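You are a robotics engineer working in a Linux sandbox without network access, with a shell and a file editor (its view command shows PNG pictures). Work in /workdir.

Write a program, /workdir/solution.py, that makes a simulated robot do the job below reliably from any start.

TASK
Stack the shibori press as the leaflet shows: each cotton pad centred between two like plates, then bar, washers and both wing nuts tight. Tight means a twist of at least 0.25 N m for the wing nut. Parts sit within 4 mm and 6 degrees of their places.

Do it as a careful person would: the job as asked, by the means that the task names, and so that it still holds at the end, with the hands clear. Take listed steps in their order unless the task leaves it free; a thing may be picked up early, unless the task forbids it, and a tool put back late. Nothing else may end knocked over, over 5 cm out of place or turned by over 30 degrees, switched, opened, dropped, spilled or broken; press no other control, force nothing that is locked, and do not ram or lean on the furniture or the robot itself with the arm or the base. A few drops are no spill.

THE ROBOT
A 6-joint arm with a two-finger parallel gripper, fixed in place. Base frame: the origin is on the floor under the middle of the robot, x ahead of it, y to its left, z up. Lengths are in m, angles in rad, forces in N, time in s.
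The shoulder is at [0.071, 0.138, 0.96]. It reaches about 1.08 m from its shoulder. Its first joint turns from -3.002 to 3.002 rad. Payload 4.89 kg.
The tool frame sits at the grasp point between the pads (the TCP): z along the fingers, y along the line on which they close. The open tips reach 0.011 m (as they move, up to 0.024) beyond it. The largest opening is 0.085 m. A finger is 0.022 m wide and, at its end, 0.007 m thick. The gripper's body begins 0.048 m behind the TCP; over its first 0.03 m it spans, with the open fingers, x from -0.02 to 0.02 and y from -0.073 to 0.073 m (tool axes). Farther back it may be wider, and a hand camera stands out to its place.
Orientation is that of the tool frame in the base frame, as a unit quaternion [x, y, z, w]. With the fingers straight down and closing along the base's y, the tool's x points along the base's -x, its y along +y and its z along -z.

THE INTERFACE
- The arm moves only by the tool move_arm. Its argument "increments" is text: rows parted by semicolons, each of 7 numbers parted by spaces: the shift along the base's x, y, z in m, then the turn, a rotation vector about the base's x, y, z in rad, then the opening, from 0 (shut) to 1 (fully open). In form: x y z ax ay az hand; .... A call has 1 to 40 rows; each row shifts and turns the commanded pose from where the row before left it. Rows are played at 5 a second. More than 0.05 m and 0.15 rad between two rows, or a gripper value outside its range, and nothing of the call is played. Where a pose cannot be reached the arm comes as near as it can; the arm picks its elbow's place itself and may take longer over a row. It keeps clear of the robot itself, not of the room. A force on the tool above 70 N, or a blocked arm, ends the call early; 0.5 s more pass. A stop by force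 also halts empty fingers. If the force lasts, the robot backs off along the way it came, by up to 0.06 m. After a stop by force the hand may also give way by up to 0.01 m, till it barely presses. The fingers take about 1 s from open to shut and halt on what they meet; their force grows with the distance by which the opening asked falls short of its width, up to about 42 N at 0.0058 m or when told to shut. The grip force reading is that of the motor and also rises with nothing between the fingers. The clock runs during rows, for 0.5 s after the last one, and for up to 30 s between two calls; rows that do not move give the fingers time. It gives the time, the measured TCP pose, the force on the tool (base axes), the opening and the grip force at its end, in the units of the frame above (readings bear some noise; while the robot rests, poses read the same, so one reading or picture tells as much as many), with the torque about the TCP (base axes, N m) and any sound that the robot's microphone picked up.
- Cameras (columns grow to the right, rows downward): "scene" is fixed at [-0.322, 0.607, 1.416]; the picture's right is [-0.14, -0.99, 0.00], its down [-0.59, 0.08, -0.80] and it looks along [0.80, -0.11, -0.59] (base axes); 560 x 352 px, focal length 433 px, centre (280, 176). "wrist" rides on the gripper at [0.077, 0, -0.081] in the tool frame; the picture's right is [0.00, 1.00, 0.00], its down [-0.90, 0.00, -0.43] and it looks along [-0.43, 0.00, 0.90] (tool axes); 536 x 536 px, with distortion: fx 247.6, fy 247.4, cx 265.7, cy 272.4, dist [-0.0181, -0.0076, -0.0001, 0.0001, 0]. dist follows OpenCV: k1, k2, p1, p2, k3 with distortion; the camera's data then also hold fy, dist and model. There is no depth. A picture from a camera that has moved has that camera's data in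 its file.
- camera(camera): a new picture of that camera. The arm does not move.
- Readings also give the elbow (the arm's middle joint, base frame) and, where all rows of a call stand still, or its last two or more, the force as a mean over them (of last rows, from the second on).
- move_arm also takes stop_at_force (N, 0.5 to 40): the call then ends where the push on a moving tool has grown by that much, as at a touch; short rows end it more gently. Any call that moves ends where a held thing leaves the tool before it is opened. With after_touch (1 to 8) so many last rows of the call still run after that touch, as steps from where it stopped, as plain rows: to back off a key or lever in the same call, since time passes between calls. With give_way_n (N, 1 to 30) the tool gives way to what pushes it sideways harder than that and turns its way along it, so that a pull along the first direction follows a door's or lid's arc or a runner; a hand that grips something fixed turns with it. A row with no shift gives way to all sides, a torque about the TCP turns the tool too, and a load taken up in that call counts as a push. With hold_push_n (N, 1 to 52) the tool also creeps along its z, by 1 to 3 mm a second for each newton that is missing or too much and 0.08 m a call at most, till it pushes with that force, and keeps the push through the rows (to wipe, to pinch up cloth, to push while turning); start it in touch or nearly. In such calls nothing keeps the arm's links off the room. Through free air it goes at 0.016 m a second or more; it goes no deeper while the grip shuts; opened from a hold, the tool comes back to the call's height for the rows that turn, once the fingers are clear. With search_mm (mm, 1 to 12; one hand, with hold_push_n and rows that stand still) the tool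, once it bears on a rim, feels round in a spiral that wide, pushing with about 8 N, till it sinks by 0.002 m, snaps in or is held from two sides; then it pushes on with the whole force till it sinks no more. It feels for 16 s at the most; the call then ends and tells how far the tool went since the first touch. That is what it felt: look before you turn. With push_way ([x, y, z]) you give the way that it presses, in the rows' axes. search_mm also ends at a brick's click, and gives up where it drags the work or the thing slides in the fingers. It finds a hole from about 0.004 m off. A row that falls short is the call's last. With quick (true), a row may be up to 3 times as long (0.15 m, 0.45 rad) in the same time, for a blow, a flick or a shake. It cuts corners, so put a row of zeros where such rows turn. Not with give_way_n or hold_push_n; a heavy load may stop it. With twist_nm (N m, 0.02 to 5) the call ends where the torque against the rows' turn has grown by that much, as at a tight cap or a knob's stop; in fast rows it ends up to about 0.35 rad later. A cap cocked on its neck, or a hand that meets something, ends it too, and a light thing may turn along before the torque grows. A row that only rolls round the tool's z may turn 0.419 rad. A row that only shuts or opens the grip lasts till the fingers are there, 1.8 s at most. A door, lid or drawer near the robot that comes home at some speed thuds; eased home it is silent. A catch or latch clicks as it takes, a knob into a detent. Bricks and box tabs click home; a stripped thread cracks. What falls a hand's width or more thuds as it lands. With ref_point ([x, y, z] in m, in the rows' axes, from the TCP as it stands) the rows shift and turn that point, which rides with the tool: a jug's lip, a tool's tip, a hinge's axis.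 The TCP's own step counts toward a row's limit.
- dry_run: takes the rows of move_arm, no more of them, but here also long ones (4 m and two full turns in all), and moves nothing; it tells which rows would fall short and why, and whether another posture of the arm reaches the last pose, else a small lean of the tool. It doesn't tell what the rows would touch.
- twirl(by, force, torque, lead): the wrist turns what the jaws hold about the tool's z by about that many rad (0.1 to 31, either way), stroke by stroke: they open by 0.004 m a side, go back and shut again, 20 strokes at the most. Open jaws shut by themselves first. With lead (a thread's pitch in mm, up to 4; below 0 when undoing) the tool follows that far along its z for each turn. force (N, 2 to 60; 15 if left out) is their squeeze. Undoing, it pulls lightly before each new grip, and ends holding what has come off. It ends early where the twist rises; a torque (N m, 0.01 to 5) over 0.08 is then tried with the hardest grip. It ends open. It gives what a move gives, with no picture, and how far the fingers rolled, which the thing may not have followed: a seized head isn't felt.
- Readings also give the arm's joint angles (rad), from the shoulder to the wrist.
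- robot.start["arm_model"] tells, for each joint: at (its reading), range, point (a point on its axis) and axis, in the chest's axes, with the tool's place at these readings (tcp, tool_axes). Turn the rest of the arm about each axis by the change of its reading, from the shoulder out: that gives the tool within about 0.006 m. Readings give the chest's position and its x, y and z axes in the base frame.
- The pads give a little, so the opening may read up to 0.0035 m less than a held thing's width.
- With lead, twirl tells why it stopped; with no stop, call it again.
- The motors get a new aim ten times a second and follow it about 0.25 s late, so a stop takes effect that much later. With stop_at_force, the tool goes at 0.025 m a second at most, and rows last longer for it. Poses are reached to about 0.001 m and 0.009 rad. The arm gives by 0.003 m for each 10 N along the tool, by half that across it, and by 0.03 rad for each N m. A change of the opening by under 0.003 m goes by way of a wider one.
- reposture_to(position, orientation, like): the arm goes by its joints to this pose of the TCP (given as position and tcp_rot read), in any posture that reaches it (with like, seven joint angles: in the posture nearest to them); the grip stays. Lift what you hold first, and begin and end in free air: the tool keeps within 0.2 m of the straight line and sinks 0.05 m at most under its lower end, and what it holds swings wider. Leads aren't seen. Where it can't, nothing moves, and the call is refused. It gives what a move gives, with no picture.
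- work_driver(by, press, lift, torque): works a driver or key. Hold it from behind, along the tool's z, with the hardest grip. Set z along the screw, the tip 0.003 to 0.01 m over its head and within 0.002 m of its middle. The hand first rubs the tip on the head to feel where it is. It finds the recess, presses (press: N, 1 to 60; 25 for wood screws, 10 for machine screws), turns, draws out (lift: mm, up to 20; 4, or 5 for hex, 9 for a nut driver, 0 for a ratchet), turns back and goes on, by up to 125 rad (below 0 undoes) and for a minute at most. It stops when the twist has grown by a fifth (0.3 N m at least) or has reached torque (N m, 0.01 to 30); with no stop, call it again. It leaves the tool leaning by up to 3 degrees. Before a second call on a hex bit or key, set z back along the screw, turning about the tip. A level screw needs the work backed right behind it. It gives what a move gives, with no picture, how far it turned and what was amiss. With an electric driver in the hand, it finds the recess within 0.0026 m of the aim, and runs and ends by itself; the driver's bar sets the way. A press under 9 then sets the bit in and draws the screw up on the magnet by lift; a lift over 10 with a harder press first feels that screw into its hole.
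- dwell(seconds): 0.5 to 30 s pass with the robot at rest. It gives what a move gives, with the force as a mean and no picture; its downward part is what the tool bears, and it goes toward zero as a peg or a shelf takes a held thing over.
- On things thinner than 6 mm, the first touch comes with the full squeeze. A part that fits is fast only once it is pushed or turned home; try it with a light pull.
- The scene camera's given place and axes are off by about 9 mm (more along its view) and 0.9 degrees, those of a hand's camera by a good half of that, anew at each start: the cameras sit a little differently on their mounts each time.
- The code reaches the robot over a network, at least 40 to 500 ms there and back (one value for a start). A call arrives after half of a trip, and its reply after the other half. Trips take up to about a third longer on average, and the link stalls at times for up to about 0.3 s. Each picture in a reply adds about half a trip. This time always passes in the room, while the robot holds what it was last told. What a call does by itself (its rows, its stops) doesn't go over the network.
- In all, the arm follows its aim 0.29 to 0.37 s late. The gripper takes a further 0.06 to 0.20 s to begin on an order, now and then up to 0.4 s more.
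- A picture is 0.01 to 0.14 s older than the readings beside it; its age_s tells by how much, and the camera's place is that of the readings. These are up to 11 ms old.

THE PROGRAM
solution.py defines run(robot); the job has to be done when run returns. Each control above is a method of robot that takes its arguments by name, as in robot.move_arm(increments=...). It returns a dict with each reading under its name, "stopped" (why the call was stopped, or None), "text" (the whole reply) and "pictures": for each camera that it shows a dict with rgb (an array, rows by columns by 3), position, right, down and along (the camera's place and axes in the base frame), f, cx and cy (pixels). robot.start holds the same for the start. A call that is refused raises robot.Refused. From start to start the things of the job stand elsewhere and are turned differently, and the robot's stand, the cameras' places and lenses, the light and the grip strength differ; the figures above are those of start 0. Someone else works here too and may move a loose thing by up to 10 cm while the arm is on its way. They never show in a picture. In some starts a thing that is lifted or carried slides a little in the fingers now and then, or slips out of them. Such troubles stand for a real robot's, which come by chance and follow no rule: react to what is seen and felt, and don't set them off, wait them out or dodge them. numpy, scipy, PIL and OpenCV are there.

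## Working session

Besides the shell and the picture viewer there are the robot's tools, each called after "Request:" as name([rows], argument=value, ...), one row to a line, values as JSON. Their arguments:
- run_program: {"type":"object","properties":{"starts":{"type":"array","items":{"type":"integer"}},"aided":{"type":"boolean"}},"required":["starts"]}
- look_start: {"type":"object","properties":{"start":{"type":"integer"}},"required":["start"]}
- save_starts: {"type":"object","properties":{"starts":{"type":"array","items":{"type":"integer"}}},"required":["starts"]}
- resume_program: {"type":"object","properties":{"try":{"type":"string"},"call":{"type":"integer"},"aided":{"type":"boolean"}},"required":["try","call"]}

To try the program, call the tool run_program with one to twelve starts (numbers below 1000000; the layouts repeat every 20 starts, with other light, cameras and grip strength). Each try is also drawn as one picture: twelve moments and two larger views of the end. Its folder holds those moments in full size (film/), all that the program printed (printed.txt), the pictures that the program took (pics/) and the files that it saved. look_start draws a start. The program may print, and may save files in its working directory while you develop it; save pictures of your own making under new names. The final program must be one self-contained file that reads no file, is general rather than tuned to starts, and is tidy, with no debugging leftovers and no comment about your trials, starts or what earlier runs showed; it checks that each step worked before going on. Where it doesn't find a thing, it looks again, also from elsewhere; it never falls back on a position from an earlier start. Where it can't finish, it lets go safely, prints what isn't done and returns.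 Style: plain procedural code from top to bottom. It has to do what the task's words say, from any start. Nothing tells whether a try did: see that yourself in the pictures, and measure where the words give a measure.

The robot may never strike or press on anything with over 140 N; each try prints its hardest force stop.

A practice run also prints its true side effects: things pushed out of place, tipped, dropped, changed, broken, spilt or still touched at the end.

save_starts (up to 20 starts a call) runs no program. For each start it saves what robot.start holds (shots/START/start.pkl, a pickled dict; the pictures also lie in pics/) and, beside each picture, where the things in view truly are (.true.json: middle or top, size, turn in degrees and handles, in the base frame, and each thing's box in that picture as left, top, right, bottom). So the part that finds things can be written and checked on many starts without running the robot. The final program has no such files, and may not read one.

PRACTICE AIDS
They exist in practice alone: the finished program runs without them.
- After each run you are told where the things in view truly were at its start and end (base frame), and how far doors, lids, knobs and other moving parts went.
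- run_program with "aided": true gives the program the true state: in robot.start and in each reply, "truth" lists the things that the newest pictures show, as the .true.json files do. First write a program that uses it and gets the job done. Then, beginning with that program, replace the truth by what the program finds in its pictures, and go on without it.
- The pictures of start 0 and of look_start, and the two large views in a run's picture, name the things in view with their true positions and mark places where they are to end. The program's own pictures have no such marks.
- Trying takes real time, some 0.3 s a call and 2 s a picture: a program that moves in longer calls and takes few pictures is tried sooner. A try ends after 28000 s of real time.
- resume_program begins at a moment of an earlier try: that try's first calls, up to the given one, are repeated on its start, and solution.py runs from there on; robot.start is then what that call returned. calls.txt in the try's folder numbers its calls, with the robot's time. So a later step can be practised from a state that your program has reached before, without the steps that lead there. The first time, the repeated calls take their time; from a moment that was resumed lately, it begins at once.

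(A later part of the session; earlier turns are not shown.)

```bash
cd /workdir; ls runs | tail -15; ls runs/037_start77; grep -n -i -E "inspect|pad_in_place|PADS|FAILED" runs/037_start77/log.txt | head -60
```

```text
034_start52
035_start52
036_start52
037_start71
037_start72
037_start73
037_start74
037_start75
037_start76
037_start77
037_start78
037_start79
037_start80
037_start81
037_start82
calls.txt
film
film.png
log.pkl
log.txt
pics
printed.txt
solution.py
32: 171.1 inspect 0 red(504.8 490.6 770.4 y62.9 t0.0 s1.07) (array([ 1. , -0.1,  0. ]), True)
45: 225.8 inspect 1 pad(505.5 491.5 778.4 y62.4 t0.0 s0.87) (array([-0.1,  0.1,  0. ]), True)
60: 282.4 inspect 2 red(505.9 489.8 792.4 y63.0 t0.0 s1.01) (array([1.3, 1.3, 0. ]), True)
75: 343.4 inspect 3 yellow(505.3 491.9 800.4 y-117.0 t0.0 s1.02) (array([-0.3, -0.2, -0. ]), True)
88: 390.4 inspect 4 pad(504.9 491.0 808.4 y-117.0 t0.0 s0.88) (array([ 0.7, -0.1,  0. ]), True)
103: 445.4 inspect 5 yellow(505.0 492.9 822.4 y-117.2 t0.0 s1.01) (array([-1.1, -0.9, -0. ]), True)
118: 505.1 inspect 6 green(506.4 491.8 830.4 y62.7 t0.0 s0.90) (array([-0.7,  0.8, -0. ]), True)
131: 557.8 inspect 7 pad(504.7 490.9 838.4 y-117.0 t0.0 s0.82) (array([ 0.8, -0.3, -0. ]), True)
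146: 617.7 inspect 8 green(505.5 490.8 852.4 y63.1 t0.0 s0.94) (array([ 0.6,  0.5, -0. ]), True)
161: 671.9 inspect 9 bar(505.9 490.9 860.4 y-117.2 t0.0 s0.95) (array([0.3, 0.8, 0. ]), True)
166: 684.8   pad_in_place 1 True
167: 684.8   PADS [ 0.1 -0.3] -0.5 s0.50 [-0.   0.2] 0.1 s0.64 [ 0.3 -0. ] -0.0 s0.61
168: 684.8   pad_in_place 4 True
169: 684.8   pad_in_place 7 True
170: 684.8 check_pads True 10
185: 745.5 inspect 10 washer(536.3 553.6 874.4 y-119.5 t0.0 s0.66) (array([ 0.6, -0.5, -0. ]), True)
203: 820.0 inspect 11 washer(473.7 430.2 874.4 y-45.0 t0.0 s0.62) (array([-1. , -0.3, -0. ]), True)
242: 981.5 inspect 12 nut(537.3 554.1 877.4 y-180.0 t0.0 s0.78) (array([-0.3,  0.1, -0. ]), True)
281:1146.9 inspect 13 nut(473.2 429.0 877.4 y-2.7 t0.0 s0.80) (array([ 0.2, -0.3, -0. ]), True)
284:1149.5 inspect 14 nut(537.5 553.7 877.4 y-179.9 t0.0 s0.79) (array([ 0.4,  0.3, -0. ]), True)
383:1299.7 inspect 14 nut(473.5 429.4 877.4 y-12.0 t0.0 s0.77) (array([-0.4,  0.1, -0. ]), True)
407:1346.8 inspect 14 nut(537.4 553.6 876.2 y-166.7 t0.0 s0.73) (array([ 0.1,  0.4, -0. ]), True)
431:1400.3 inspect 14 nut(473.9 429.1 877.2 y125.1 t0.0 s0.75) (array([-0.2,  0.3, -0. ]), True)
455:1440.0 inspect 14 nut(537.5 553.9 876.1 y-8.2 t0.0 s0.80) (array([-0.2,  0.3, -0. ]), True)
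477:1487.5 inspect 14 nut(473.8 429.3 877.0 y-39.5 t0.0 s0.81) (array([-0.2,  0.1, -0. ]), True)
520:1545.8 inspect 14 nut(538.1 553.5 875.9 y11.9 t0.0 s0.68) (array([-0.1,  1.1, -0. ]), True)
542:1597.5   PADS END [0.3 0.3] -0.8 s0.53 [0.3 0.4] -2.1 s0.42 [-0.3  0.6] -0.3 s0.58
```

```bash
cd /workdir; wc -l dev/main.py; sed -n 1,420p dev/main.py
```

```text
1639 dev/main.py
"""Stacks the shibori press: plates and pads on the two rods, then bar, washers and wing nuts.

Every part is found and measured by fitting a model of its edges to the hand camera's pictures.
Lengths are in m, angles in rad. A thing's pose (p, R) is that of the middle of its underside.
"""
from functools import lru_cache
from itertools import product
from types import SimpleNamespace

import cv2
import numpy as np
from scipy import ndimage
from scipy.spatial import ConvexHull, cKDTree
from scipy.spatial.transform import Rotation

# The leaflet's order, from the bottom up: the part and its place along the press.
ROD = 0.07
ORDER = [('red', 0), ('pad', 0), ('red', 0), ('yellow', 0), ('pad', 0), ('yellow', 0),
         ('green', 0), ('pad', 0), ('green', 0), ('bar', 0),
         ('washer', -ROD), ('washer', ROD), ('nut', -ROD), ('nut', ROD)]
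PLATES = ('red', 'yellow', 'green')
PLATE_LENGTH = 0.17        # as it looks from afar, with its thickness
REST_HEIGHT = 0.009        # of the rests that plates and washers are laid out on
BOARD_HEIGHT = 0.005       # over the table
SLAB_HEIGHT = 0.022
ROD_HEIGHT = 0.15
THREAD_START = 0.014       # a nut slides this far down a rod before its thread takes
LEAD = 0.00125 / (2 * np.pi)   # of the thread, in m per rad
HUB = 0.016                # a wing nut's diameter without its wings
SNUG = 0.2                 # the twist that ends a nut's free run, in N m
STAGES = (0.07, 0.15, 0.5)     # the twists that the nuts are tightened to, one after the other
COMPLIANCE = 0.00015       # of the arm, sideways, in m per N
FULL_GAP = 0.0853
FINGER = 0.011             # half a finger's width
FINGERTIP = 0.007          # a finger's thickness at its end
STEEP = 0.35               # a part that is tilted more is laid flat before it is stacked
TOPPLE = 0.7               # a part that is let go at a greater tilt falls over
CARRY_HEIGHT = 0.205       # of the tool over the bench

# How far a fit may shift (x, y, z) and turn (about x, y, z) a thing.
FLAT = [0.05, 0.05, 1e-5, 1e-5, 1e-5, 1.0]
LEVEL = [0.05, 0.05, 0.02, 1e-5, 1e-5, 1.0]
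LOOSE = [0.05, 0.05, 0.02, 0.1, 0.1, 1.0]
FREE = [0.05, 0.05, 0.02, 0.6, 0.6, 1.0]
PROPPED = [0.002, 0.002, 0.001, 0.1, 0.1, 0.1]

UP = np.array([0.0, 0.0, 1.0])
DOWN = np.diag([-1.0, 1.0, -1.0])

arm = SimpleNamespace()    # the robot, its last readings and what it holds
room = SimpleNamespace()   # what has been seen so far


# ---------------------------------------------------------------- geometry

def turn(vector):
    return Rotation.from_rotvec(vector).as_matrix()


def rotvec(R):
    return Rotation.from_matrix(R).as_rotvec()


def wrap(angle, period=2 * np.pi):
    return (angle + period / 2) % period - period / 2


def heading(angle):
    return np.array([np.cos(angle), np.sin(angle), 0.0])


def yaw_of(R):
    return np.arctan2(R[1, 0] - R[0, 1], R[0, 0] + R[1, 1])


def tilt_of(R):
    return np.arccos(np.clip(R[2, 2], -1, 1))


def unit(v):
    return v / np.maximum(np.linalg.norm(v, axis=-1, keepdims=True), 1e-12)


def apart(a, b):
    """The level distance between two points."""
    return np.hypot(a[0] - b[0], a[1] - b[1])


def ring(radius, x=0.0, corners=32):
    a = (np.arange(corners) + 0.5) * 2 * np.pi / corners
    return np.stack([x + radius * np.cos(a), radius * np.sin(a)], 1)


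def oblong(length, width, x=0.0):
    return np.array([[1, 1], [-1, 1], [-1, -1], [1, -1]]) * [length / 2, width / 2] + [x, 0]


def prism(outline, low, high):
    return np.array([[x, y, z] for z in (low, high) for x, y in outline])


def faces(corners):
    """The planes (normal, offset) that bound a convex solid."""
    return np.unique(ConvexHull(corners).equations.round(7) + 0.0, axis=0)


def posed(planes, p, R):
    normals = planes[:, :3] @ R.T
    return np.c_[normals, planes[:, 3] - normals @ p]


def outside(planes, points):
    """About how far each point lies outside a convex solid."""
    return (planes[:, :3] @ points.T + planes[:, 3:]).max(0)


def hidden(planes, points, eye):
    """Which points a convex solid hides from the eye."""
    a = points @ planes[:, :3].T + planes[:, 3]
    b = planes[:, :3] @ eye + planes[:, 3]
    t = a / np.where(a == b, 1e-12, a - b)
    enter = np.where(a > 0, np.where(b > 0, 2.0, t), 0.0).max(1)
    leave = np.where((b > 0) & (a <= 0), t, 1.0).min(1)
    return enter < leave


# ---------------------------------------------------------------- the parts and the hand

def model(solids, holes, top, spacing=0.003, **facts):
    """Samples the edges of a part made of convex solids, with round holes in its top face."""
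    planes = [faces(solid) for solid in solids]
    rows = []
    for k, corners in enumerate(solids):
        hull = ConvexHull(corners)
        for i, neighbours in enumerate(hull.neighbors):
            for j in neighbours[neighbours > i]:
                n1, n2 = hull.equations[[i, j], :3]
                a, b = corners[np.intersect1d(hull.simplices[i], hull.simplices[j])]
                count = int(np.ceil(np.linalg.norm(b - a) / spacing)) if n1 @ n2 < 0.9999 else 0
                rows += [[*(a + (s + 0.5) / count * (b - a)), *unit(b - a), *n1, *n2, k] for s in range(count)]
    for x, radius in holes:
        for a in np.arange(16) * np.pi / 8:
            rows.append([*([x, 0, top] + radius * heading(a)), *heading(a + np.pi / 2), *UP, *-heading(a), -1])
    rows = np.array(rows)
    for k, solid in enumerate(planes):
        rows = rows[np.isin(rows[:, 12], (k, -1)) | (outside(solid, rows[:, :3]) > 1e-4)]
    return SimpleNamespace(solids=solids, planes=planes, holes=holes, top=top, points=rows[:, :3],
                           tangents=rows[:, 3:6], normals=rows[:, 6:12].reshape(-1, 2, 3), owner=rows[:, 12],
                           radius=np.linalg.norm(np.vstack(solids), axis=1).max() + 0.002,
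                           small=np.abs(rows[:, :2]).max() < 0.03, **facts)


def plate(middle, **facts):
    solids = [prism(oblong(0.1657, 0.0217), 0.0004, 0.008), prism(middle, 0.0004, 0.008)]
    return model(solids, [(-ROD, 0.005), (ROD, 0.005)], 0.008, height=0.008, tips=0.001, enough=0.5, **facts)


# The solids follow the edges as they are seen, just inside the parts' bevels.
# colour: ranges of log(red / green), log(blue / green) and log(brightness), all against the board's grey.
# width, yaws, tips: the grip's opening, its turns against the part, the fingertips' height on the part.
# enough: the share of its edges that must show in the pictures.
WING = [(0.006, 0.0012), (0.013, 0.0045), (0.019, 0.0125), (0.0182, 0.02), (0.0114, 0.02), (0.006, 0.0105)]
WINGS = [np.array([[side * x, y, z] for x, z in WING for y in (-0.002, 0.002)]) for side in (-1, 1)]
RODS = [prism(ring(0.0038, x, 16), 0.0214, 0.1494) for x in (-ROD, ROD)]
KINDS = {
    'red': plate(np.array([[0.0447, 0], [0, 0.0288], [-0.0447, 0], [0, -0.0288]]), name='red diamond plate',
                 colour=((0.25, 2), (-0.3, 0.5), (-3, 0.5)), width=0.0488, yaws=(0.572, -0.572)),
    'yellow': plate(ring(0.0279, corners=48), name='yellow round plate',
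                    colour=((-0.25, 0.25), (-3, -0.3), (-0.5, 2)), width=0.056, yaws=(0,)),
    'green': plate(oblong(0.0517, 0.0517), name='green square plate',
                   colour=((-2, -0.2), (-2, -0.03), (-1.2, 1)), width=0.052, yaws=(0,)),
    'pad': model([prism(oblong(0.0993, 0.0553), 0, 0.0137)], [], 0.0137, name='cotton pad', height=0.014,
                 colour=((-0.2, 0.04), (-0.02, 0.25), (0.14, 2)), width=0.056, yaws=(0,), tips=0.002, enough=0.55),
    'bar': model([prism(oblong(0.1796, 0.0356), 0, 0.014)], [(-ROD, 0.005), (ROD, 0.005)], 0.014, name='bar',
                 height=0.014, colour=((0.09, 0.35), (-0.5, -0.11), (-0.8, 0.5)), width=0.036, yaws=(0,),
                 tips=0.002, enough=0.55),
    'washer': model([prism(ring(0.012), 0.0004, 0.003)], [(0, 0.0043)], 0.003, name='washer', height=0.003,
                    colour=((-0.2, 0.08), (-0.1, 0.3), (-0.9, 2)), width=0.024, yaws=np.arange(6) * np.pi / 6,
                    tips=-0.0005, enough=0.45),
    'nut': model([prism(ring(0.008, corners=24), 0, 0.01)] + WINGS, [(0, 0.0041)], 0.01, 0.0015, name='wing nut',
                 height=0.02, colour=((-0.08, 0.45), (-2, -0.25), (-1.6, 0.8)), width=0.039, yaws=(np.pi / 2,),
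                 tips=0.0105, enough=0.45),
    'base': model([prism(oblong(0.1992, 0.1092), 0, 0.0214)] + RODS, [], 0.0214, 0.004, name='press base',
                  colour=((-0.2, 0.06), (-0.03, 0.3), (-0.9, 2)), enough=0.35),
    'rods': model(RODS, [], 0.0214, enough=0.4),
    'rests': model([prism(oblong(0.006, 0.05, x), 0, REST_HEIGHT) for x in (-0.054, 0.054)], [], REST_HEIGHT),
    'peg': model([prism(ring(0.007, corners=12), 0, REST_HEIGHT), prism(ring(0.003, corners=6), 0, 0.014)], [], 0.014),
    'leaflet': model([np.array([[x, y, z] for x in (-0.26, 0.26) for y, z in ((0.19, 0), (0.36, 0.25), (0.4, 0))])],
                     [], 0.25, 0.03),
}
ALIKE = {'pad': ('base',), 'nut': ('yellow', 'bar'), 'yellow': ('nut',)}   # other things of about the same colour


def thing(kind, p, R):
    return SimpleNamespace(kind=kind, p=np.array(p, float), R=R, support=0.0)


def swung(item, pivot, vector):
    Q = turn(vector)
    return thing(item.kind, pivot + Q @ (item.p - pivot), Q @ item.R)


def solids_of(item):
    return [posed(planes, item.p, item.R) for planes in KINDS[item.kind].planes]


def points_of(item):
    return item.p + KINDS[item.kind].points @ item.R.T


def tip_reach(gap):
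    """How far the fingertips reach beyond the tool's point; they swing on arcs."""
    return 0.011 + 0.05715 * (np.sqrt(1 - (gap / 0.1143 - 0.11) ** 2) - 0.772)


@lru_cache
def hand_corners(gap):
    """The wrist, the camera, the box opposite it, the gripper's neck and body, and both fingers with their links."""
    tip, g, knuckles = tip_reach(gap), gap / 2, 0.062 + 0.14 * gap
    solids = [prism(oblong(0.09, 0.09), -0.3, -0.12), prism(oblong(0.038, 0.036, 0.08), -0.2, -0.078),
              prism(oblong(0.032, 0.032, -0.044), -0.2, -0.083),
              np.vstack([prism(oblong(0.078, 0.09), -0.12, -0.098), prism(oblong(0.04, 0.11), -0.08, -0.075)]),
              prism(oblong(0.04, 2 * knuckles), -0.075, -0.055)]
    finger = [(g, tip + 0.001), (g + 0.009, tip + 0.001), (g + 0.018, tip - 0.045), (g, tip - 0.045)]
    link = [(g, tip - 0.04), (g + 0.02, tip - 0.035), (g + 0.036, tip - 0.062), (knuckles, -0.07), (0, -0.07)]
    for outline, half in ((finger, 0.0125), (link, 0.021)):
        solids += [np.array([[x, side * y, z] for x in (-half, half) for y, z in outline]) for side in (-1, 1)]
    return solids


@lru_cache
def hand_faces(gap):
    return [faces(solid) for solid in hand_corners(gap)]


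def hand_solids(gap, p, R):
    return [posed(planes, p, R) for planes in hand_faces(round(gap, 3))]


def surroundings():
    return [room.press, room.leaflet] + room.stack + room.loose + room.rests + room.pegs


def clearance(gap, p, R, things):
    """How far the hand in that pose stays from the things, up to 0.03 m."""
    corners = p + np.vstack(hand_corners(round(gap, 3))) @ R.T
    points = np.vstack([points_of(other) for other in things])
    return np.concatenate([outside(planes, points) for planes in hand_solids(gap, p, R)]
                          + [outside(planes, (corners - other.p) @ other.R)
                             for other in things for planes in KINDS[other.kind].planes]).min(initial=0.03)


# ---------------------------------------------------------------- moving

def note(reading):
    arm.reading = reading
    arm.p = np.array(reading['position'])
    arm.R = Rotation.from_quat(reading['tcp_rot']).as_matrix()


def measure_arm(start):
    """Takes from the arm's model the lengths that bound its reach."""
    links = start['arm_model']
    points, across, along = np.array(links['point']), np.array(links['axis'][1]), np.array(links['tool_axes'][2])
    to_tool = np.array(links['tcp']) - points[5]
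    arm.pivot = np.array(start['chest position']) + points[0]
    arm.stretch = sum(np.linalg.norm(np.cross(points[b] - points[a], across)) for a, b in ((1, 3), (3, 4))) - 0.004
    arm.side = (points[5] - points[0]) @ across
    arm.hand = to_tool @ along
    arm.knuckle = np.linalg.norm(np.cross(to_tool, along))


def hand(yaw, lean=0.0):
    """The tool pointing down, with its camera looking towards yaw."""
    return turn(yaw * UP) @ turn([0, -lean, 0]) @ DOWN


def bearing(p):
    """The hand's yaw at which the wrist joint is in the middle of its range."""
    d = p - arm.pivot
    return np.arctan2(d[1], d[0]) - np.arcsin(min(1.0, arm.side / np.hypot(d[0], d[1])))


def wrist_turn(p, R):
    return wrap(yaw_of(R @ DOWN) - bearing(p))


def reachable(p, R):
    """Whether the upper arm and the forearm together are long enough for that pose."""
    wrist = p - arm.hand * R[:, 2]
    across = heading(bearing(wrist) + np.pi / 2)
    span = wrist - arm.knuckle * unit(np.cross(R[:, 2], across)) - arm.pivot
    return np.linalg.norm(np.cross(span, across)) < arm.stretch


def within_reach(p, R):
    p = np.array(p, float)
    inward = unit((arm.pivot - p) * [1, 1, 0])
    while not reachable(p, R) and apart(p, arm.pivot) > 0.3:
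        p += 0.004 * inward
    return p


def play(steps, rest=0, **options):
    """Plays shifts and turns, then rests; False if something stopped the arm."""
    rows = [[*step, arm.gap / FULL_GAP] for step in [*steps] + [[0] * 6] * rest]
    for first in range(0, len(rows), 40):
        text = '; '.join(' '.join('%.6f' % value for value in row) for row in rows[first:first + 40])
        note(arm.robot.move_arm(increments=text, **options))
        if arm.reading['stopped']:
            return False
    return True


def move(*poses, step=0.04, rest=1, **options):
    """Goes through the poses in straight lines, turning the way that keeps the wrist in its range."""
    p, R, steps = arm.p, arm.R, []
    for end, end_R in poses:
        begin = p
        yaws = [bearing(q) + wrist_turn(q, Q) for q, Q in ((p, R), (end, end_R))]
        leans = [rotvec(turn(-yaw * UP) @ Q @ DOWN) for yaw, Q in zip(yaws, (R, end_R))]
        swing = np.hypot(yaws[1] - yaws[0], np.linalg.norm(leans[1] - leans[0]))
        count = int(max(1, np.ceil(max(np.linalg.norm(end - begin) / step, swing / 0.135))))
        for s in np.arange(1, count + 1) / count:
            q = begin + s * (end - begin)
            Q = turn(np.interp(s, (0, 1), yaws) * UP) @ turn(leans[0] + s * (leans[1] - leans[0])) @ DOWN
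            if swing > 0.2:
                q = within_reach(q, Q)
            rows = 1 + int(np.linalg.norm(q - p) / 0.048)
            steps += [np.r_[q - p, rotvec(Q @ R.T)] / rows] * rows
            p, R = q, Q
    return play(steps, rest, **options)


def overhead(p, R):
    """The pose over p in which the hand, and what it holds, pass over the rods."""
    hanging = -(points_of(arm.held) @ R[2]).min() if arm.held else 0.0
    height = room.level + max(CARRY_HEIGHT, ROD_HEIGHT + hanging + 0.02)
    return within_reach([p[0], p[1], max(p[2], height)], R), R


def travel(p, R):
    """Goes up, across and, feeling its way, down to the pose; False if it did not get there."""
    p = within_reach(p, R)
    above = overhead(p, R)
    if not move(overhead(arm.p, arm.R), above, rest=2) or np.linalg.norm(arm.p - above[0]) > 0.02:
        return False
    if above[0][2] > p[2] + 0.001:
        move((p, R), step=0.005, rest=2, stop_at_force=8)
    return np.linalg.norm(arm.p - p) < 0.01


def settle(p, R, lever=0.02, tolerance=0.0005):
    """Trims the pose until points within lever of the tool are on their marks."""
    for _ in range(5):
        shift, swing = p - arm.p, rotvec(R @ arm.R.T)
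        if np.hypot(*shift[:2]) + lever * abs(swing[2]) < tolerance and abs(shift[2]) < 0.0008:
            return
        if np.linalg.norm(shift) > 0.01 or np.linalg.norm(swing) > 0.1:
            return
        play([0.6 * np.r_[shift, swing]], rest=1)


def lower(height, step, force):
    """Goes straight down to that height; True if the tool met something on the way."""
    drop = arm.p[2] - height
    count = int(np.ceil(drop / step))
    return count > 0 and not play([[0, 0, -drop / count, 0, 0, 0]] * count, stop_at_force=force)


def fingers(gap):
    arm.gap = min(gap, FULL_GAP)
    play([], rest=3)


def close_fingers():
    """Shuts the fingers a little at a time; False, with them open again, if they push against something fixed."""
    opening = arm.gap
    while arm.gap > max(arm.reading['finger_gap'] - 0.004, 0):
        fingers(max(arm.gap - 0.005, 0))
        if np.hypot(*arm.reading['contact_force'][:2]) > 9:
            fingers(opening)
            return False
    fingers(0)
    return True


def gripping(kind):
    return -0.005 < arm.reading['finger_gap'] - KINDS[kind].width < 0.003


def held_part():
    return thing(arm.held.kind, arm.p + arm.R @ arm.held.p, arm.R @ arm.held.R)


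def let_go():
    """Opens a little, draws back and rises until the fingers are over the rods."""
    if arm.gap == 0:
        fingers(arm.reading['finger_gap'] + 0.012)
    arm.held = None
    top = room.level + CARRY_HEIGHT
    if arm.p[2] < top:
        move((arm.p - min(0.03, top - arm.p[2]) * arm.R[:, 2], arm.R), step=0.008, rest=0)
        move(overhead(arm.p, arm.R), step=0.02)


# ---------------------------------------------------------------- pictures

def look(camera='wrist'):
    """A new picture, with what is needed to project into it."""
    reply = arm.robot.camera(camera=camera)
    picture = reply['pictures'][camera]
    return view_of(picture, camera == 'wrist')


def view_of(picture, on_hand):
    view = SimpleNamespace(
        image=cv2.GaussianBlur(picture['rgb'].astype(np.float32), (0, 0), 0.6), on_hand=on_hand,
        eye=np.array(picture['position']), axes=np.array([picture[k] for k in ('right', 'down', 'along')]).T,
        f=np.array([picture['f'], picture.get('fy', picture['f'])]), middle=np.array([picture['cx'], picture['cy']]),
```

```bash
cd /workdir; sed -n 420,860p dev/main.py
```

```text
        f=np.array([picture['f'], picture.get('fy', picture['f'])]), middle=np.array([picture['cx'], picture['cy']]),
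        dist=picture.get('dist', np.zeros(5)), screens=[], held=None)
    view.grey = np.median(view.image, (0, 1))
    if on_hand:
        view.screens = hand_solids(arm.reading['finger_gap'], arm.p, arm.R)[4:]
        if arm.held:
            view.held = held_part()
        uv, seen = in_sight(view, bench_grid(room.centre, (0.37, 0.13), 0.01))
        view.grey = np.median(sample(view, uv)[seen], 0) if seen.sum() > 30 else room.grey
    return view


def camera_of(view):
    """The camera's place and axes, corrected for how it really sits on the hand."""
    if not view.on_hand:
        return view.eye, view.axes
    return view.eye + view.axes @ room.mount[:3], view.axes @ turn(room.mount[3:])


def pixels(view, points):
    eye, axes = camera_of(view)
    d = (points - eye) @ axes
    x, y = [d[..., k] / np.maximum(d[..., 2], 1e-3) for k in (0, 1)]
    k1, k2, p1, p2, k3 = view.dist
    r2 = np.minimum(x * x + y * y, 3.0)
    gain = 1 + r2 * (k1 + r2 * (k2 + r2 * k3))
    return np.stack([x * gain + 2 * p1 * x * y + p2 * (r2 + 2 * x * x),
                     y * gain + 2 * p2 * x * y + p1 * (r2 + 2 * y * y)], -1) * view.f + view.middle


def sample(view, uv):
    uv = uv.astype(np.float32)
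    return cv2.remap(view.image, uv[..., 0], uv[..., 1], cv2.INTER_CUBIC, borderMode=cv2.BORDER_REPLICATE)


def in_sight(view, points, item=None, others=()):
    """The pixels of points (of the item), and which of them neither the hand nor other things hide."""
    eye, _ = camera_of(view)
    uv = pixels(view, points)
    seen = (uv >= 6).all(-1) & (uv < np.array(view.image.shape[1::-1]) - 7).all(-1)
    rays = unit(points - eye)
    lifted = points - 0.002 * rays
    for planes in view.screens:
        seen[seen] = ~hidden(planes - [0, 0, 0, 0.0005], lifted[seen], eye)
    for other in [other for other in (view.held, *others) if other and other is not item]:
        offset = other.p - eye
        near = seen & ((rays @ offset) ** 2 > offset @ offset - KINDS[other.kind].radius ** 2)
        for planes in solids_of(other) if near.any() else ():
            seen[near] &= ~hidden(planes - [0, 0, 0, 0.0005], lifted[near], eye)
    return uv, seen


def bench_grid(centre, half, cell):
    along, across = np.meshgrid(*[np.arange(-h, h, cell) for h in half])
    return centre + along[..., None] * heading(room.yaw) + across[..., None] * heading(room.yaw + np.pi / 2)


def likeness(kind, view, rgb):
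    """From 0 to 1: how well colours suit that kind of part in redness, blueness and brightness."""
    tint = np.log((room.grey if view.on_hand else view.grey) + 10)
    r, g, b = np.moveaxis(np.log(np.maximum(rgb, 0) + 10) - tint, -1, 0)
    features = (r - g, b - g, g + tint[1] - np.log(view.grey[1] + 10))
    return np.array([np.clip(0.5 + np.minimum(x - low, high - x) / soft, 0, 1)
                     for x, (low, high), soft in zip(features, KINDS[kind].colour, (0.06, 0.06, 0.15))])


# ---------------------------------------------------------------- fitting models to pictures

def visible_edges(view, item, others):
    """Points and directions of the item's outlines and creases that this view should show."""
    m = KINDS[item.kind]
    eye = (camera_of(view)[0] - item.p) @ item.R
    to_eye = unit(eye - m.points)
    facing = np.einsum('nij,nj->ni', m.normals, to_eye)
    front = facing > 0
    sharp = (m.normals[:, 0] * m.normals[:, 1]).sum(1) < 0.5
    keep = front.any(1) & (sharp | ~front.all(1)) & ((m.owner >= 0) | front[:, 0])
    for k, planes in enumerate(m.planes):
        keep &= ~((np.maximum(m.owner, 0) != k) & hidden(planes, m.points + 0.0003 * to_eye, eye))
    # The lower edge of a side that is only a pixel or two wide merges with its upper edge.
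    narrow = facing.max(1) * m.top * view.f[0] / np.linalg.norm(eye - m.points, axis=1) < 3
    keep &= ~(narrow & (m.normals[:, :, 2].min(1) < -0.99))
    points = item.p + m.points[keep] @ item.R.T
    seen = in_sight(view, points, item, others)[1]
    return points[seen], m.tangents[keep][seen] @ item.R.T


def edge_offsets(view, points, tangents, reach):
    """Looks across each expected edge: its pixels per m of shift, the offset found, and a weight."""
    uv = pixels(view, points)
    slope = np.stack([pixels(view, points + 1e-4 * axis) - uv for axis in np.eye(3)], 1) / 1e-4
    along = unit(np.einsum('nk,nkj->nj', tangents, slope))
    across = along[:, ::-1] * [1, -1]
    steps = np.arange(-reach - 1, reach + 1.01, 0.25)
    strips = [sample(view, (uv + k * along)[:, None] + steps[:, None] * across[:, None]) for k in (-1, 0, 1)]
    mean = sum(strips) / 3
    rise = np.linalg.norm(mean[:, 4:] - mean[:, :-4], axis=2)
    sideways = np.linalg.norm(strips[2] - strips[0], axis=2)[:, 3:-3] / 2
    a, b, c = rise[:, :-2], rise[:, 1:-1], rise[:, 2:]
    offset = steps[3:-3] + 0.125 * (a - c) / np.minimum(a - 2 * b + c, -1e-6)
    peak = (b >= a) & (b > c) & (b > 1.2 * sideways)
    offset = np.where(peak, offset, 0)
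    strength = peak * b / (mean.mean((1, 2))[:, None] + 30)
    merit = strength ** 2.5 / (strength ** 2 + 0.04 ** 2) * np.exp(-0.5 * (offset / (0.6 * reach)) ** 2)
    best = np.arange(len(points)), merit.argmax(1)
    return np.einsum('nkj,nj->nk', slope, across), offset[best], strength[best] ** 2 / (strength[best] ** 2 + 0.06 ** 2)


def fit(items, views, slack, others=(), calibrate=False, reaches=(9, 7, 5, 3, 2, 2)):
    """Moves the items (and the camera on its mount) until their edges lie on those in the views."""
    n = 6 * len(items)
    prior = np.r_[np.tile(slack, len(items)), [0.01] * 3 + [0.02] * 3 if calibrate else [1e-7] * 6] ** -2.0
    moved = np.zeros(n + 6)
    for reach in reaches:
        found = []
        for i, item in enumerate(items):
            item.support = 0.0
            for view in views:
                points, tangents = visible_edges(view, item, others)
                if len(points) < 12:
                    continue
                eye, axes = camera_of(view)
                slope, offset, weight = edge_offsets(view, points, tangents, reach)
                rows = np.zeros((len(points), n + 6))
                rows[:, 6 * i:6 * i + 6] = np.c_[slope, np.cross(points - item.p, slope)]
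                rows[:, n:] = -np.c_[slope @ axes, np.cross(points - eye, slope) @ axes]
                found.append((rows, offset, weight, np.full(len(points), i)))
        if not found:
            return
        rows, offset, weight, whose = map(np.concatenate, zip(*found))
        step = np.zeros(n + 6)
        for scale in reach * np.array([0.6, 0.4, 0.25, 0.2]):
            trust = weight / (1 + ((offset - rows @ step) / scale) ** 2) ** 2
            step = np.linalg.solve(rows.T @ (trust[:, None] * rows) + np.diag(prior),
                                   rows.T @ (trust * offset) - prior * moved)
        moved += step
        room.mount = room.mount + step[n:]
        agreement = weight * np.exp(-0.5 * ((offset - rows @ step) / 0.7) ** 2)
        for i, item in enumerate(items):
            item.p = item.p + step[6 * i:6 * i + 3]
            item.R = turn(step[6 * i + 3:6 * i + 6]) @ item.R
            item.support = agreement[whose == i].sum() / max((whose == i).sum(), 60)


def measure(item, views, heights, others):
    """The item fitted to the views: lying level at one of the heights, unless another pose suits it clearly better."""
    free = thing(item.kind, item.p, item.R)
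    fit([free], views, LOOSE, others)
    eye, _ = camera_of(views[0])
    best = free
    for height in heights:
        start = min(item, free, key=lambda guess: abs(guess.p[2] - height))
        if abs(start.p[2] - height) < 0.008 and tilt_of(start.R) < STEEP:
            p = eye + (start.p - eye) * (height - eye[2]) / (start.p[2] - eye[2])
            flat = thing(item.kind, p, turn(yaw_of(start.R) * UP))
            fit([flat], views, FLAT, others)
            if flat.support > best.support * (0.8 if best is free else 1):
                best = flat
    return best


def on_a_rod(item):
    """Whether a rod would pass through the item where it has no hole."""
    for x in (-ROD, ROD) if room.press and item.kind != 'base' else ():
        rod = room.press.p + room.press.R @ [x, 0, 0]
        point = np.r_[rod[:2], item.p[2] + KINDS[item.kind].top / 2]
        holes = [item.p + item.R @ [hole, 0, 0] for hole, _ in KINDS[item.kind].holes]
        inside = any(outside(planes, point[None])[0] < 0 for planes in solids_of(item))
        if inside and point[2] < rod[2] + ROD_HEIGHT and all(apart(hole, rod) > 0.006 for hole in holes):
            return True
    return False


def on_slab(p):
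    """Whether a point lies on the base's slab, a little inside its edges."""
    return room.press and (abs((p - room.press.p) @ room.press.R - SLAB_HEIGHT * UP) < [0.097, 0.052, 0.004]).all()


def face_on(item, views, least):
    """The views that look at the item's top with at least that cosine. Edge on, a washer matches any straight edge."""
    return [view for view in views if unit(view.eye - item.p) @ item.R[:, 2] > least]


def confirmed(item, views, others=()):
    """Whether the fitted item shows enough of its edges and its own colour, and could lie there."""
    m = KINDS[item.kind]
    # Steel on steel shows its edges less clearly.
    enough = m.enough - (0.1 if item.kind == 'washer' and on_slab(item.p) else 0)
    if item.support < enough or item.kind in ('base', 'rods'):
        return item.support >= enough
    if item.kind == 'washer' and not face_on(item, views, 0.4):
        return False
    rim = m.points[(m.owner >= 0) & (np.abs(m.points[:, 2] - m.top) < 1e-4)]
    face = item.p + np.vstack([rim * [k, k, 1] for k in (0.75, 0.5, 0.25)[:1 if m.small else 3]]) @ item.R.T
    shares = []
    for view in views:
        uv, seen = in_sight(view, face, item, others)
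        shares += list(likeness(item.kind, view, sample(view, uv[None])[0])[:2].prod(0)[seen])
    return len(shares) > 0 and np.mean(shares) > 0.4 and not on_a_rod(item)


def edge_field(image):
    """The edges' doubled direction, which is the same from dark to light and back, and their energy."""
    gx, gy = [cv2.Sobel(image, cv2.CV_32F, *d, scale=1 / 8).reshape(*image.shape[:2], -1) for d in ((1, 0), (0, 1))]
    return np.dstack([(gx * gx - gy * gy).sum(2), (2 * gx * gy).sum(2)]), (gx * gx + gy * gy).sum(2)[..., None]


def stencil(kind, yaw, cell):
    """The part from above: its edge field, and its face against its surroundings."""
    m = KINDS[kind]
    n = int(np.linalg.norm(m.points[:, :2], axis=1).max() / cell) + 5
    fine = np.zeros((8 * n + 4, 8 * n + 4), np.float32)
    shapes = [(solid, 1) for solid in m.solids] + [(prism(ring(r, x), 0, 0), 0) for x, r in m.holes]
    for corners, value in shapes:
        outline = np.round((corners @ turn(yaw * UP).T)[:, :2] / cell * 4 + 4 * n + 1.5).astype(np.int32)
        cv2.fillConvexPoly(fine, cv2.convexHull(outline), value)
    face = cv2.resize(fine, (2 * n + 1, 2 * n + 1), interpolation=cv2.INTER_AREA)
    field, energy = edge_field(cv2.GaussianBlur(face, (0, 0), 0.8))
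    size = np.sqrt(energy) + 1e-6
    border = cv2.dilate(face, np.ones((7, 7))) - face
    contrast = 0 if kind in ('washer', 'base') else 0.4
    return np.dstack([field / size / size.sum(), 0.7 * face / face.sum() - contrast * border / border.sum()])


def search(kind, views, centre, half, count, others=()):
    """The likeliest poses of a part lying level with centre, from the views merged into one map."""
    m = KINDS[kind]
    cell = 0.0012 if m.small else 0.0025
    grid = bench_grid(centre + m.top * UP, half, cell)
    total, weights = np.zeros(grid.shape), np.full((*grid.shape[:2], 1), 1e-3)
    for view in views:
        uv, seen = in_sight(view, grid, None, others)
        rgb = sample(view, uv)
        field, energy = edge_field(np.log(np.maximum(rgb, 0) + 30))
        ray = camera_of(view)[0] - grid
        weight = cv2.erode(seen.astype(np.float32), np.ones((3, 3))) * (0.3 * ray[..., 2] / (ray * ray).sum(2)) ** 3
        total += weight[..., None] * np.dstack([field / (energy + 0.02 ** 2), likeness(kind, view, rgb).prod(0)])
        weights += weight[..., None]
    n = len(stencil(kind, 0, cell)) // 2
    merged = np.pad(total / weights, ((n, n), (n, n), (0, 0))).astype(np.float32)
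    yaws = np.linspace(0, np.pi, {'washer': 1, 'nut': 18}.get(kind, 48), endpoint=False)
    scores = np.array([cv2.matchTemplate(merged, stencil(kind, yaw, cell).astype(np.float32), cv2.TM_CCORR)
                       for yaw in yaws])
    best, found = scores.max(0), []
    for _ in range(count):
        at = np.unravel_index(best.argmax(), best.shape)
        yaw = room.yaw + yaws[scores[:, at[0], at[1]].argmax()]
        found.append(thing(kind, grid[at] - m.top * UP, turn(yaw * UP)))
        best[np.linalg.norm(grid - grid[at], axis=2) < (0.015 if m.small else 0.035)] = -1
    return found


def candidates(goal, view, reach, others, guesses=()):
    """Fits of a part at or near where it should be, the best first; lying as expected counts in a fit's favour."""
    guesses = [goal, *guesses] + search(goal.kind, [view], goal.p, (reach, reach), 2)
    found = [measure(guess, [view], [goal.p[2]], others) for guess in guesses]
    found.sort(key=lambda item: -item.support - (0.15 if KINDS[item.kind].small else 0.05) * in_place(item, goal))
    for item in found:
        item.support += 0.15 * in_place(item, goal)
    return found


def in_place(item, goal):
    swing = 0 if KINDS[item.kind].small else wrap(yaw_of(item.R) - yaw_of(goal.R), np.pi)
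    lean = np.arccos(min(1.0, item.R[:, 2] @ goal.R[:, 2]))
    return (apart(item.p, goal.p) < 0.0025 and abs(item.p[2] - goal.p[2]) < 0.0035 and abs(swing) < 0.05
            and lean < (0.25 if KINDS[item.kind].small else 0.07))


def detect(kind, views, count, levels, slack):
    """Up to count loose parts of that kind on the bench, the best seen first."""
    others = [room.press] + room.stack if room.press and kind != 'base' else room.stack
    guesses = [guess for level in levels
               for guess in search(kind, views, room.centre + level * UP, (0.55, 0.3), count + 1)]
    for guess in guesses:
        fit([guess], views, slack, others, reaches=(6, 4, 3, 2, 2))
    found = []
    for guess in sorted(guesses, key=lambda item: -item.support):
        known = [item for item in found + room.stack if item.kind == kind]
        if all(np.linalg.norm(guess.p - item.p) > 0.012 for item in known) and confirmed(guess, views, others):
            found.append(guess)
    return found[:count]


# ---------------------------------------------------------------- finding things

def view_from(target, height, yaw, lean=0.0, ahead=0.04):
    """A picture of the target with the camera that high over the bench."""
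    R = hand(yaw, lean)
    eye = np.array([target[0], target[1], room.level + height]) - (ahead + height * np.tan(lean)) * heading(yaw)
    travel(eye - R @ arm.eye, R)
    return look()


def frame_bench(points):
    """Lays the bench's middle and long direction through the plates; its left is room.yaw + pi."""
    along = np.linalg.svd(points[:, :2] - points[:, :2].mean(0))[2][0]
    room.yaw = bearing(points.mean(0)) - np.pi / 2
    room.yaw += wrap(np.arctan2(along[1], along[0]) - room.yaw, np.pi)
    axes = turn(room.yaw * UP)
    room.level = np.median(points[:, 2]) - REST_HEIGHT
    room.centre = axes @ ((points @ axes).min(0) + (points @ axes).max(0)) / 2
    room.centre[2] = room.level


def plates_from_afar(view):
    """Rough places of the plates in the scene picture; their length tells how far away they are."""
    blobs = []
    for kind in PLATES:
        count, labels = cv2.connectedComponents((likeness(kind, view, view.image).prod(0) > 0.5).astype(np.uint8))
        areas = np.bincount(labels.ravel())
        for label in sorted(range(1, count), key=lambda k: -areas[k])[:2]:
            uv = np.argwhere(labels == label)[:, ::-1]
            rays = np.c_[(uv - view.middle) / view.f, np.ones(len(uv))] @ view.axes.T
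            rays /= -rays[:, 2:]
            width, length = sorted(cv2.minAreaRect(rays[:, :2].astype(np.float32))[1])
            if len(uv) > 120 and 1.8 * width < length < 4 * width:
                blobs.append((rays.mean(0), PLATE_LENGTH / length))
    drop = np.median([own for _, own in blobs]) if blobs else 0
    return np.array([view.eye + drop * ray for ray, own in blobs if abs(own - drop) < 0.2 * drop])


def find_bench():
    """Finds the plates in the scene picture, swinging the arm aside if it hides them."""
    for swing in (0.0, 0.4, -0.8, 1.2):
        if swing:
            aside = turn(swing * UP)
            move((arm.pivot + aside @ (arm.p - arm.pivot), aside @ arm.R))
        points = plates_from_afar(look('scene'))
        if len(points) >= 3 and np.ptp(points, axis=0).max() > 0.25:
            frame_bench(points - KINDS['red'].top * UP)
            return
    raise RuntimeError('the plates are not in sight')


def calibrate():
    """Looks at the plates from many sides to learn how the camera sits on the hand; returns the views."""
    out = room.yaw + np.pi / 2
    for swing in (0.0, 0.5, -0.5):
        views = [view_from(room.centre, 0.42, out + swing)]
        room.grey = views[0].grey
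        plates = [item for kind in PLATES for item in detect(kind, views, 2, [REST_HEIGHT], LEVEL)]
        if len(plates) >= 5:
            break
    else:
        raise RuntimeError('the plates are not in sight')
    frame_bench(np.array([item.p for item in plates]))
    out = room.yaw + np.pi / 2
    for along, swing, lean in ((-0.25, 0, 0), (-0.23, 0.6, 0), (-0.23, 1.4, 0), (-0.22, -1.4, 0.35), (0, 0, -0.3),
                               (0.25, 0, 0), (0.23, -1.4, 0), (0.22, 1.4, 0.35)):
        views.append(view_from(room.centre + along * heading(room.yaw), 0.3 - 0.05 * lean, out + swing, lean))
        fit(plates, views, LEVEL, calibrate=True, reaches=(12, 9, 6, 4, 2))
    frame_bench(np.array([item.p for item in plates]))
    plates = [item for kind in PLATES for item in detect(kind, views, 2, [REST_HEIGHT], LEVEL)]
    if len(plates) < 4:
        raise RuntimeError('the hand camera could not be calibrated')
    fit(plates, views, LEVEL, calibrate=True, reaches=(3, 2, 2))
    frame_bench(np.array([item.p for item in plates]))
    return views


def sweep(round_number):
    """New pictures of the whole bench, from other places in each round."""
    out = room.yaw + np.pi / 2
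    swing = (0.0, 0.9, -0.9)[round_number % 3]
    views = []
    for across, height, yaw, order in ((-0.05, 0.3, out + swing, 1), (0.08, 0.34, out - 0.5 - swing, -1)):
        for along in (-0.32, 0.0, 0.32)[::order]:
            target = room.centre + along * heading(room.yaw) + across * heading(out)
            views.append(view_from(target, height, yaw))
    return views


def moved_along(items, press):
    """Where things on the base lie if the base has moved to that pose."""
    swing = press.R @ room.press.R.T if items else None
    return [thing(item.kind, press.p + swing @ (item.p - room.press.p), swing @ item.R) for item in items]


def measure_press(press, views, riders):
    """The base fitted to close views, by its slab and then by its rods; None if they do not show it."""
    yaw = yaw_of(room.press.R) if room.press else room.yaw
    press.R = turn((yaw + wrap(yaw_of(press.R) - yaw, np.pi)) * UP)
    fit([press], views, FLAT, moved_along(riders, press), reaches=(8, 5, 3, 2))
    rods = thing('rods', press.p, press.R)
    fit([rods], views, FLAT, moved_along(riders, press), reaches=(3, 2, 2))
    return thing('base', rods.p, rods.R) if confirmed(press, views) and confirmed(rods, views) else None


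def press_guesses(views, riders):
    """Where the base may be, the likeliest first: where it shows, where it was, or under the parts that hide it."""
    guesses = detect('base', views, 1, [0.0], FLAT)
    if room.press:
        guesses.append(thing('base', room.press.p, room.press.R))
    for rider in [item for item in riders if not KINDS[item.kind].small][-2:]:
        top, = search(rider.kind, views, rider.p, (0.22, 0.22), 1)
        fit([top], views, FLAT)
        guesses.append(thing('base', np.r_[top.p[:2], room.level], top.R))
    for guess in guesses:
        fit([guess], views, FLAT, moved_along(riders, guess), reaches=(5, 3, 2))
    return sorted(guesses, key=lambda guess: -guess.support)


def find_press(views, riders):
    """Finds the base in the views, or in new ones, and measures it from three sides; the riders move with it."""
    for round_number in range(4):
        for guess in press_guesses(views, riders)[:2]:
            side = bearing(guess.p) + wrap(yaw_of(guess.R) + np.pi / 2 - bearing(guess.p), np.pi)
            close = [view_from(guess.p, 0.285, side + swing, ahead=0.07) for swing in (-1.0, 0.0, 1.0)]
            press = measure_press(guess, close, riders)
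            if press:
                for item, moved in zip(riders, moved_along(riders, press)):
                    item.p, item.R = moved.p, moved.R
                room.press = press
                return
        views = sweep(round_number)
    raise RuntimeError('the press base was not found')


def press_unmoved(view, riders):
    """Whether the base's long and short edges, as far as the view shows them, are where they were measured."""
    points, tangents = visible_edges(view, room.press, riders)
    slab = (np.abs(tangents[:, 2]) < 0.5) & (points[:, 2] < room.level + SLAB_HEIGHT)
    if not slab.any():
        return True
    slope, offset, weight = edge_offsets(view, points[slab], tangents[slab], 5)
    agreement = weight * (np.abs(offset) < 0.002 * np.linalg.norm(slope[:, :2], axis=1))
    long = np.abs(tangents[slab] @ room.press.R[:, 0]) > 0.7
    return all(agreement[side].mean() > 0.4 for side in (long, ~long) if side.sum() >= 10)


def still_to_do():
    return [kind for kind, _ in ORDER[len(room.stack):]]


def take_stock(views):
    """Finds the parts as they are laid out, and from them the rests, the pegs and the leaflet's stand."""
    for kind in dict.fromkeys(still_to_do()):
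        level = REST_HEIGHT if kind in PLATES + ('washer',) else 0.0
        room.loose += detect(kind, views, still_to_do().count(kind), [level], FLAT)
    room.loose.sort(key=lambda item: apart(item.p, room.press.p))
```

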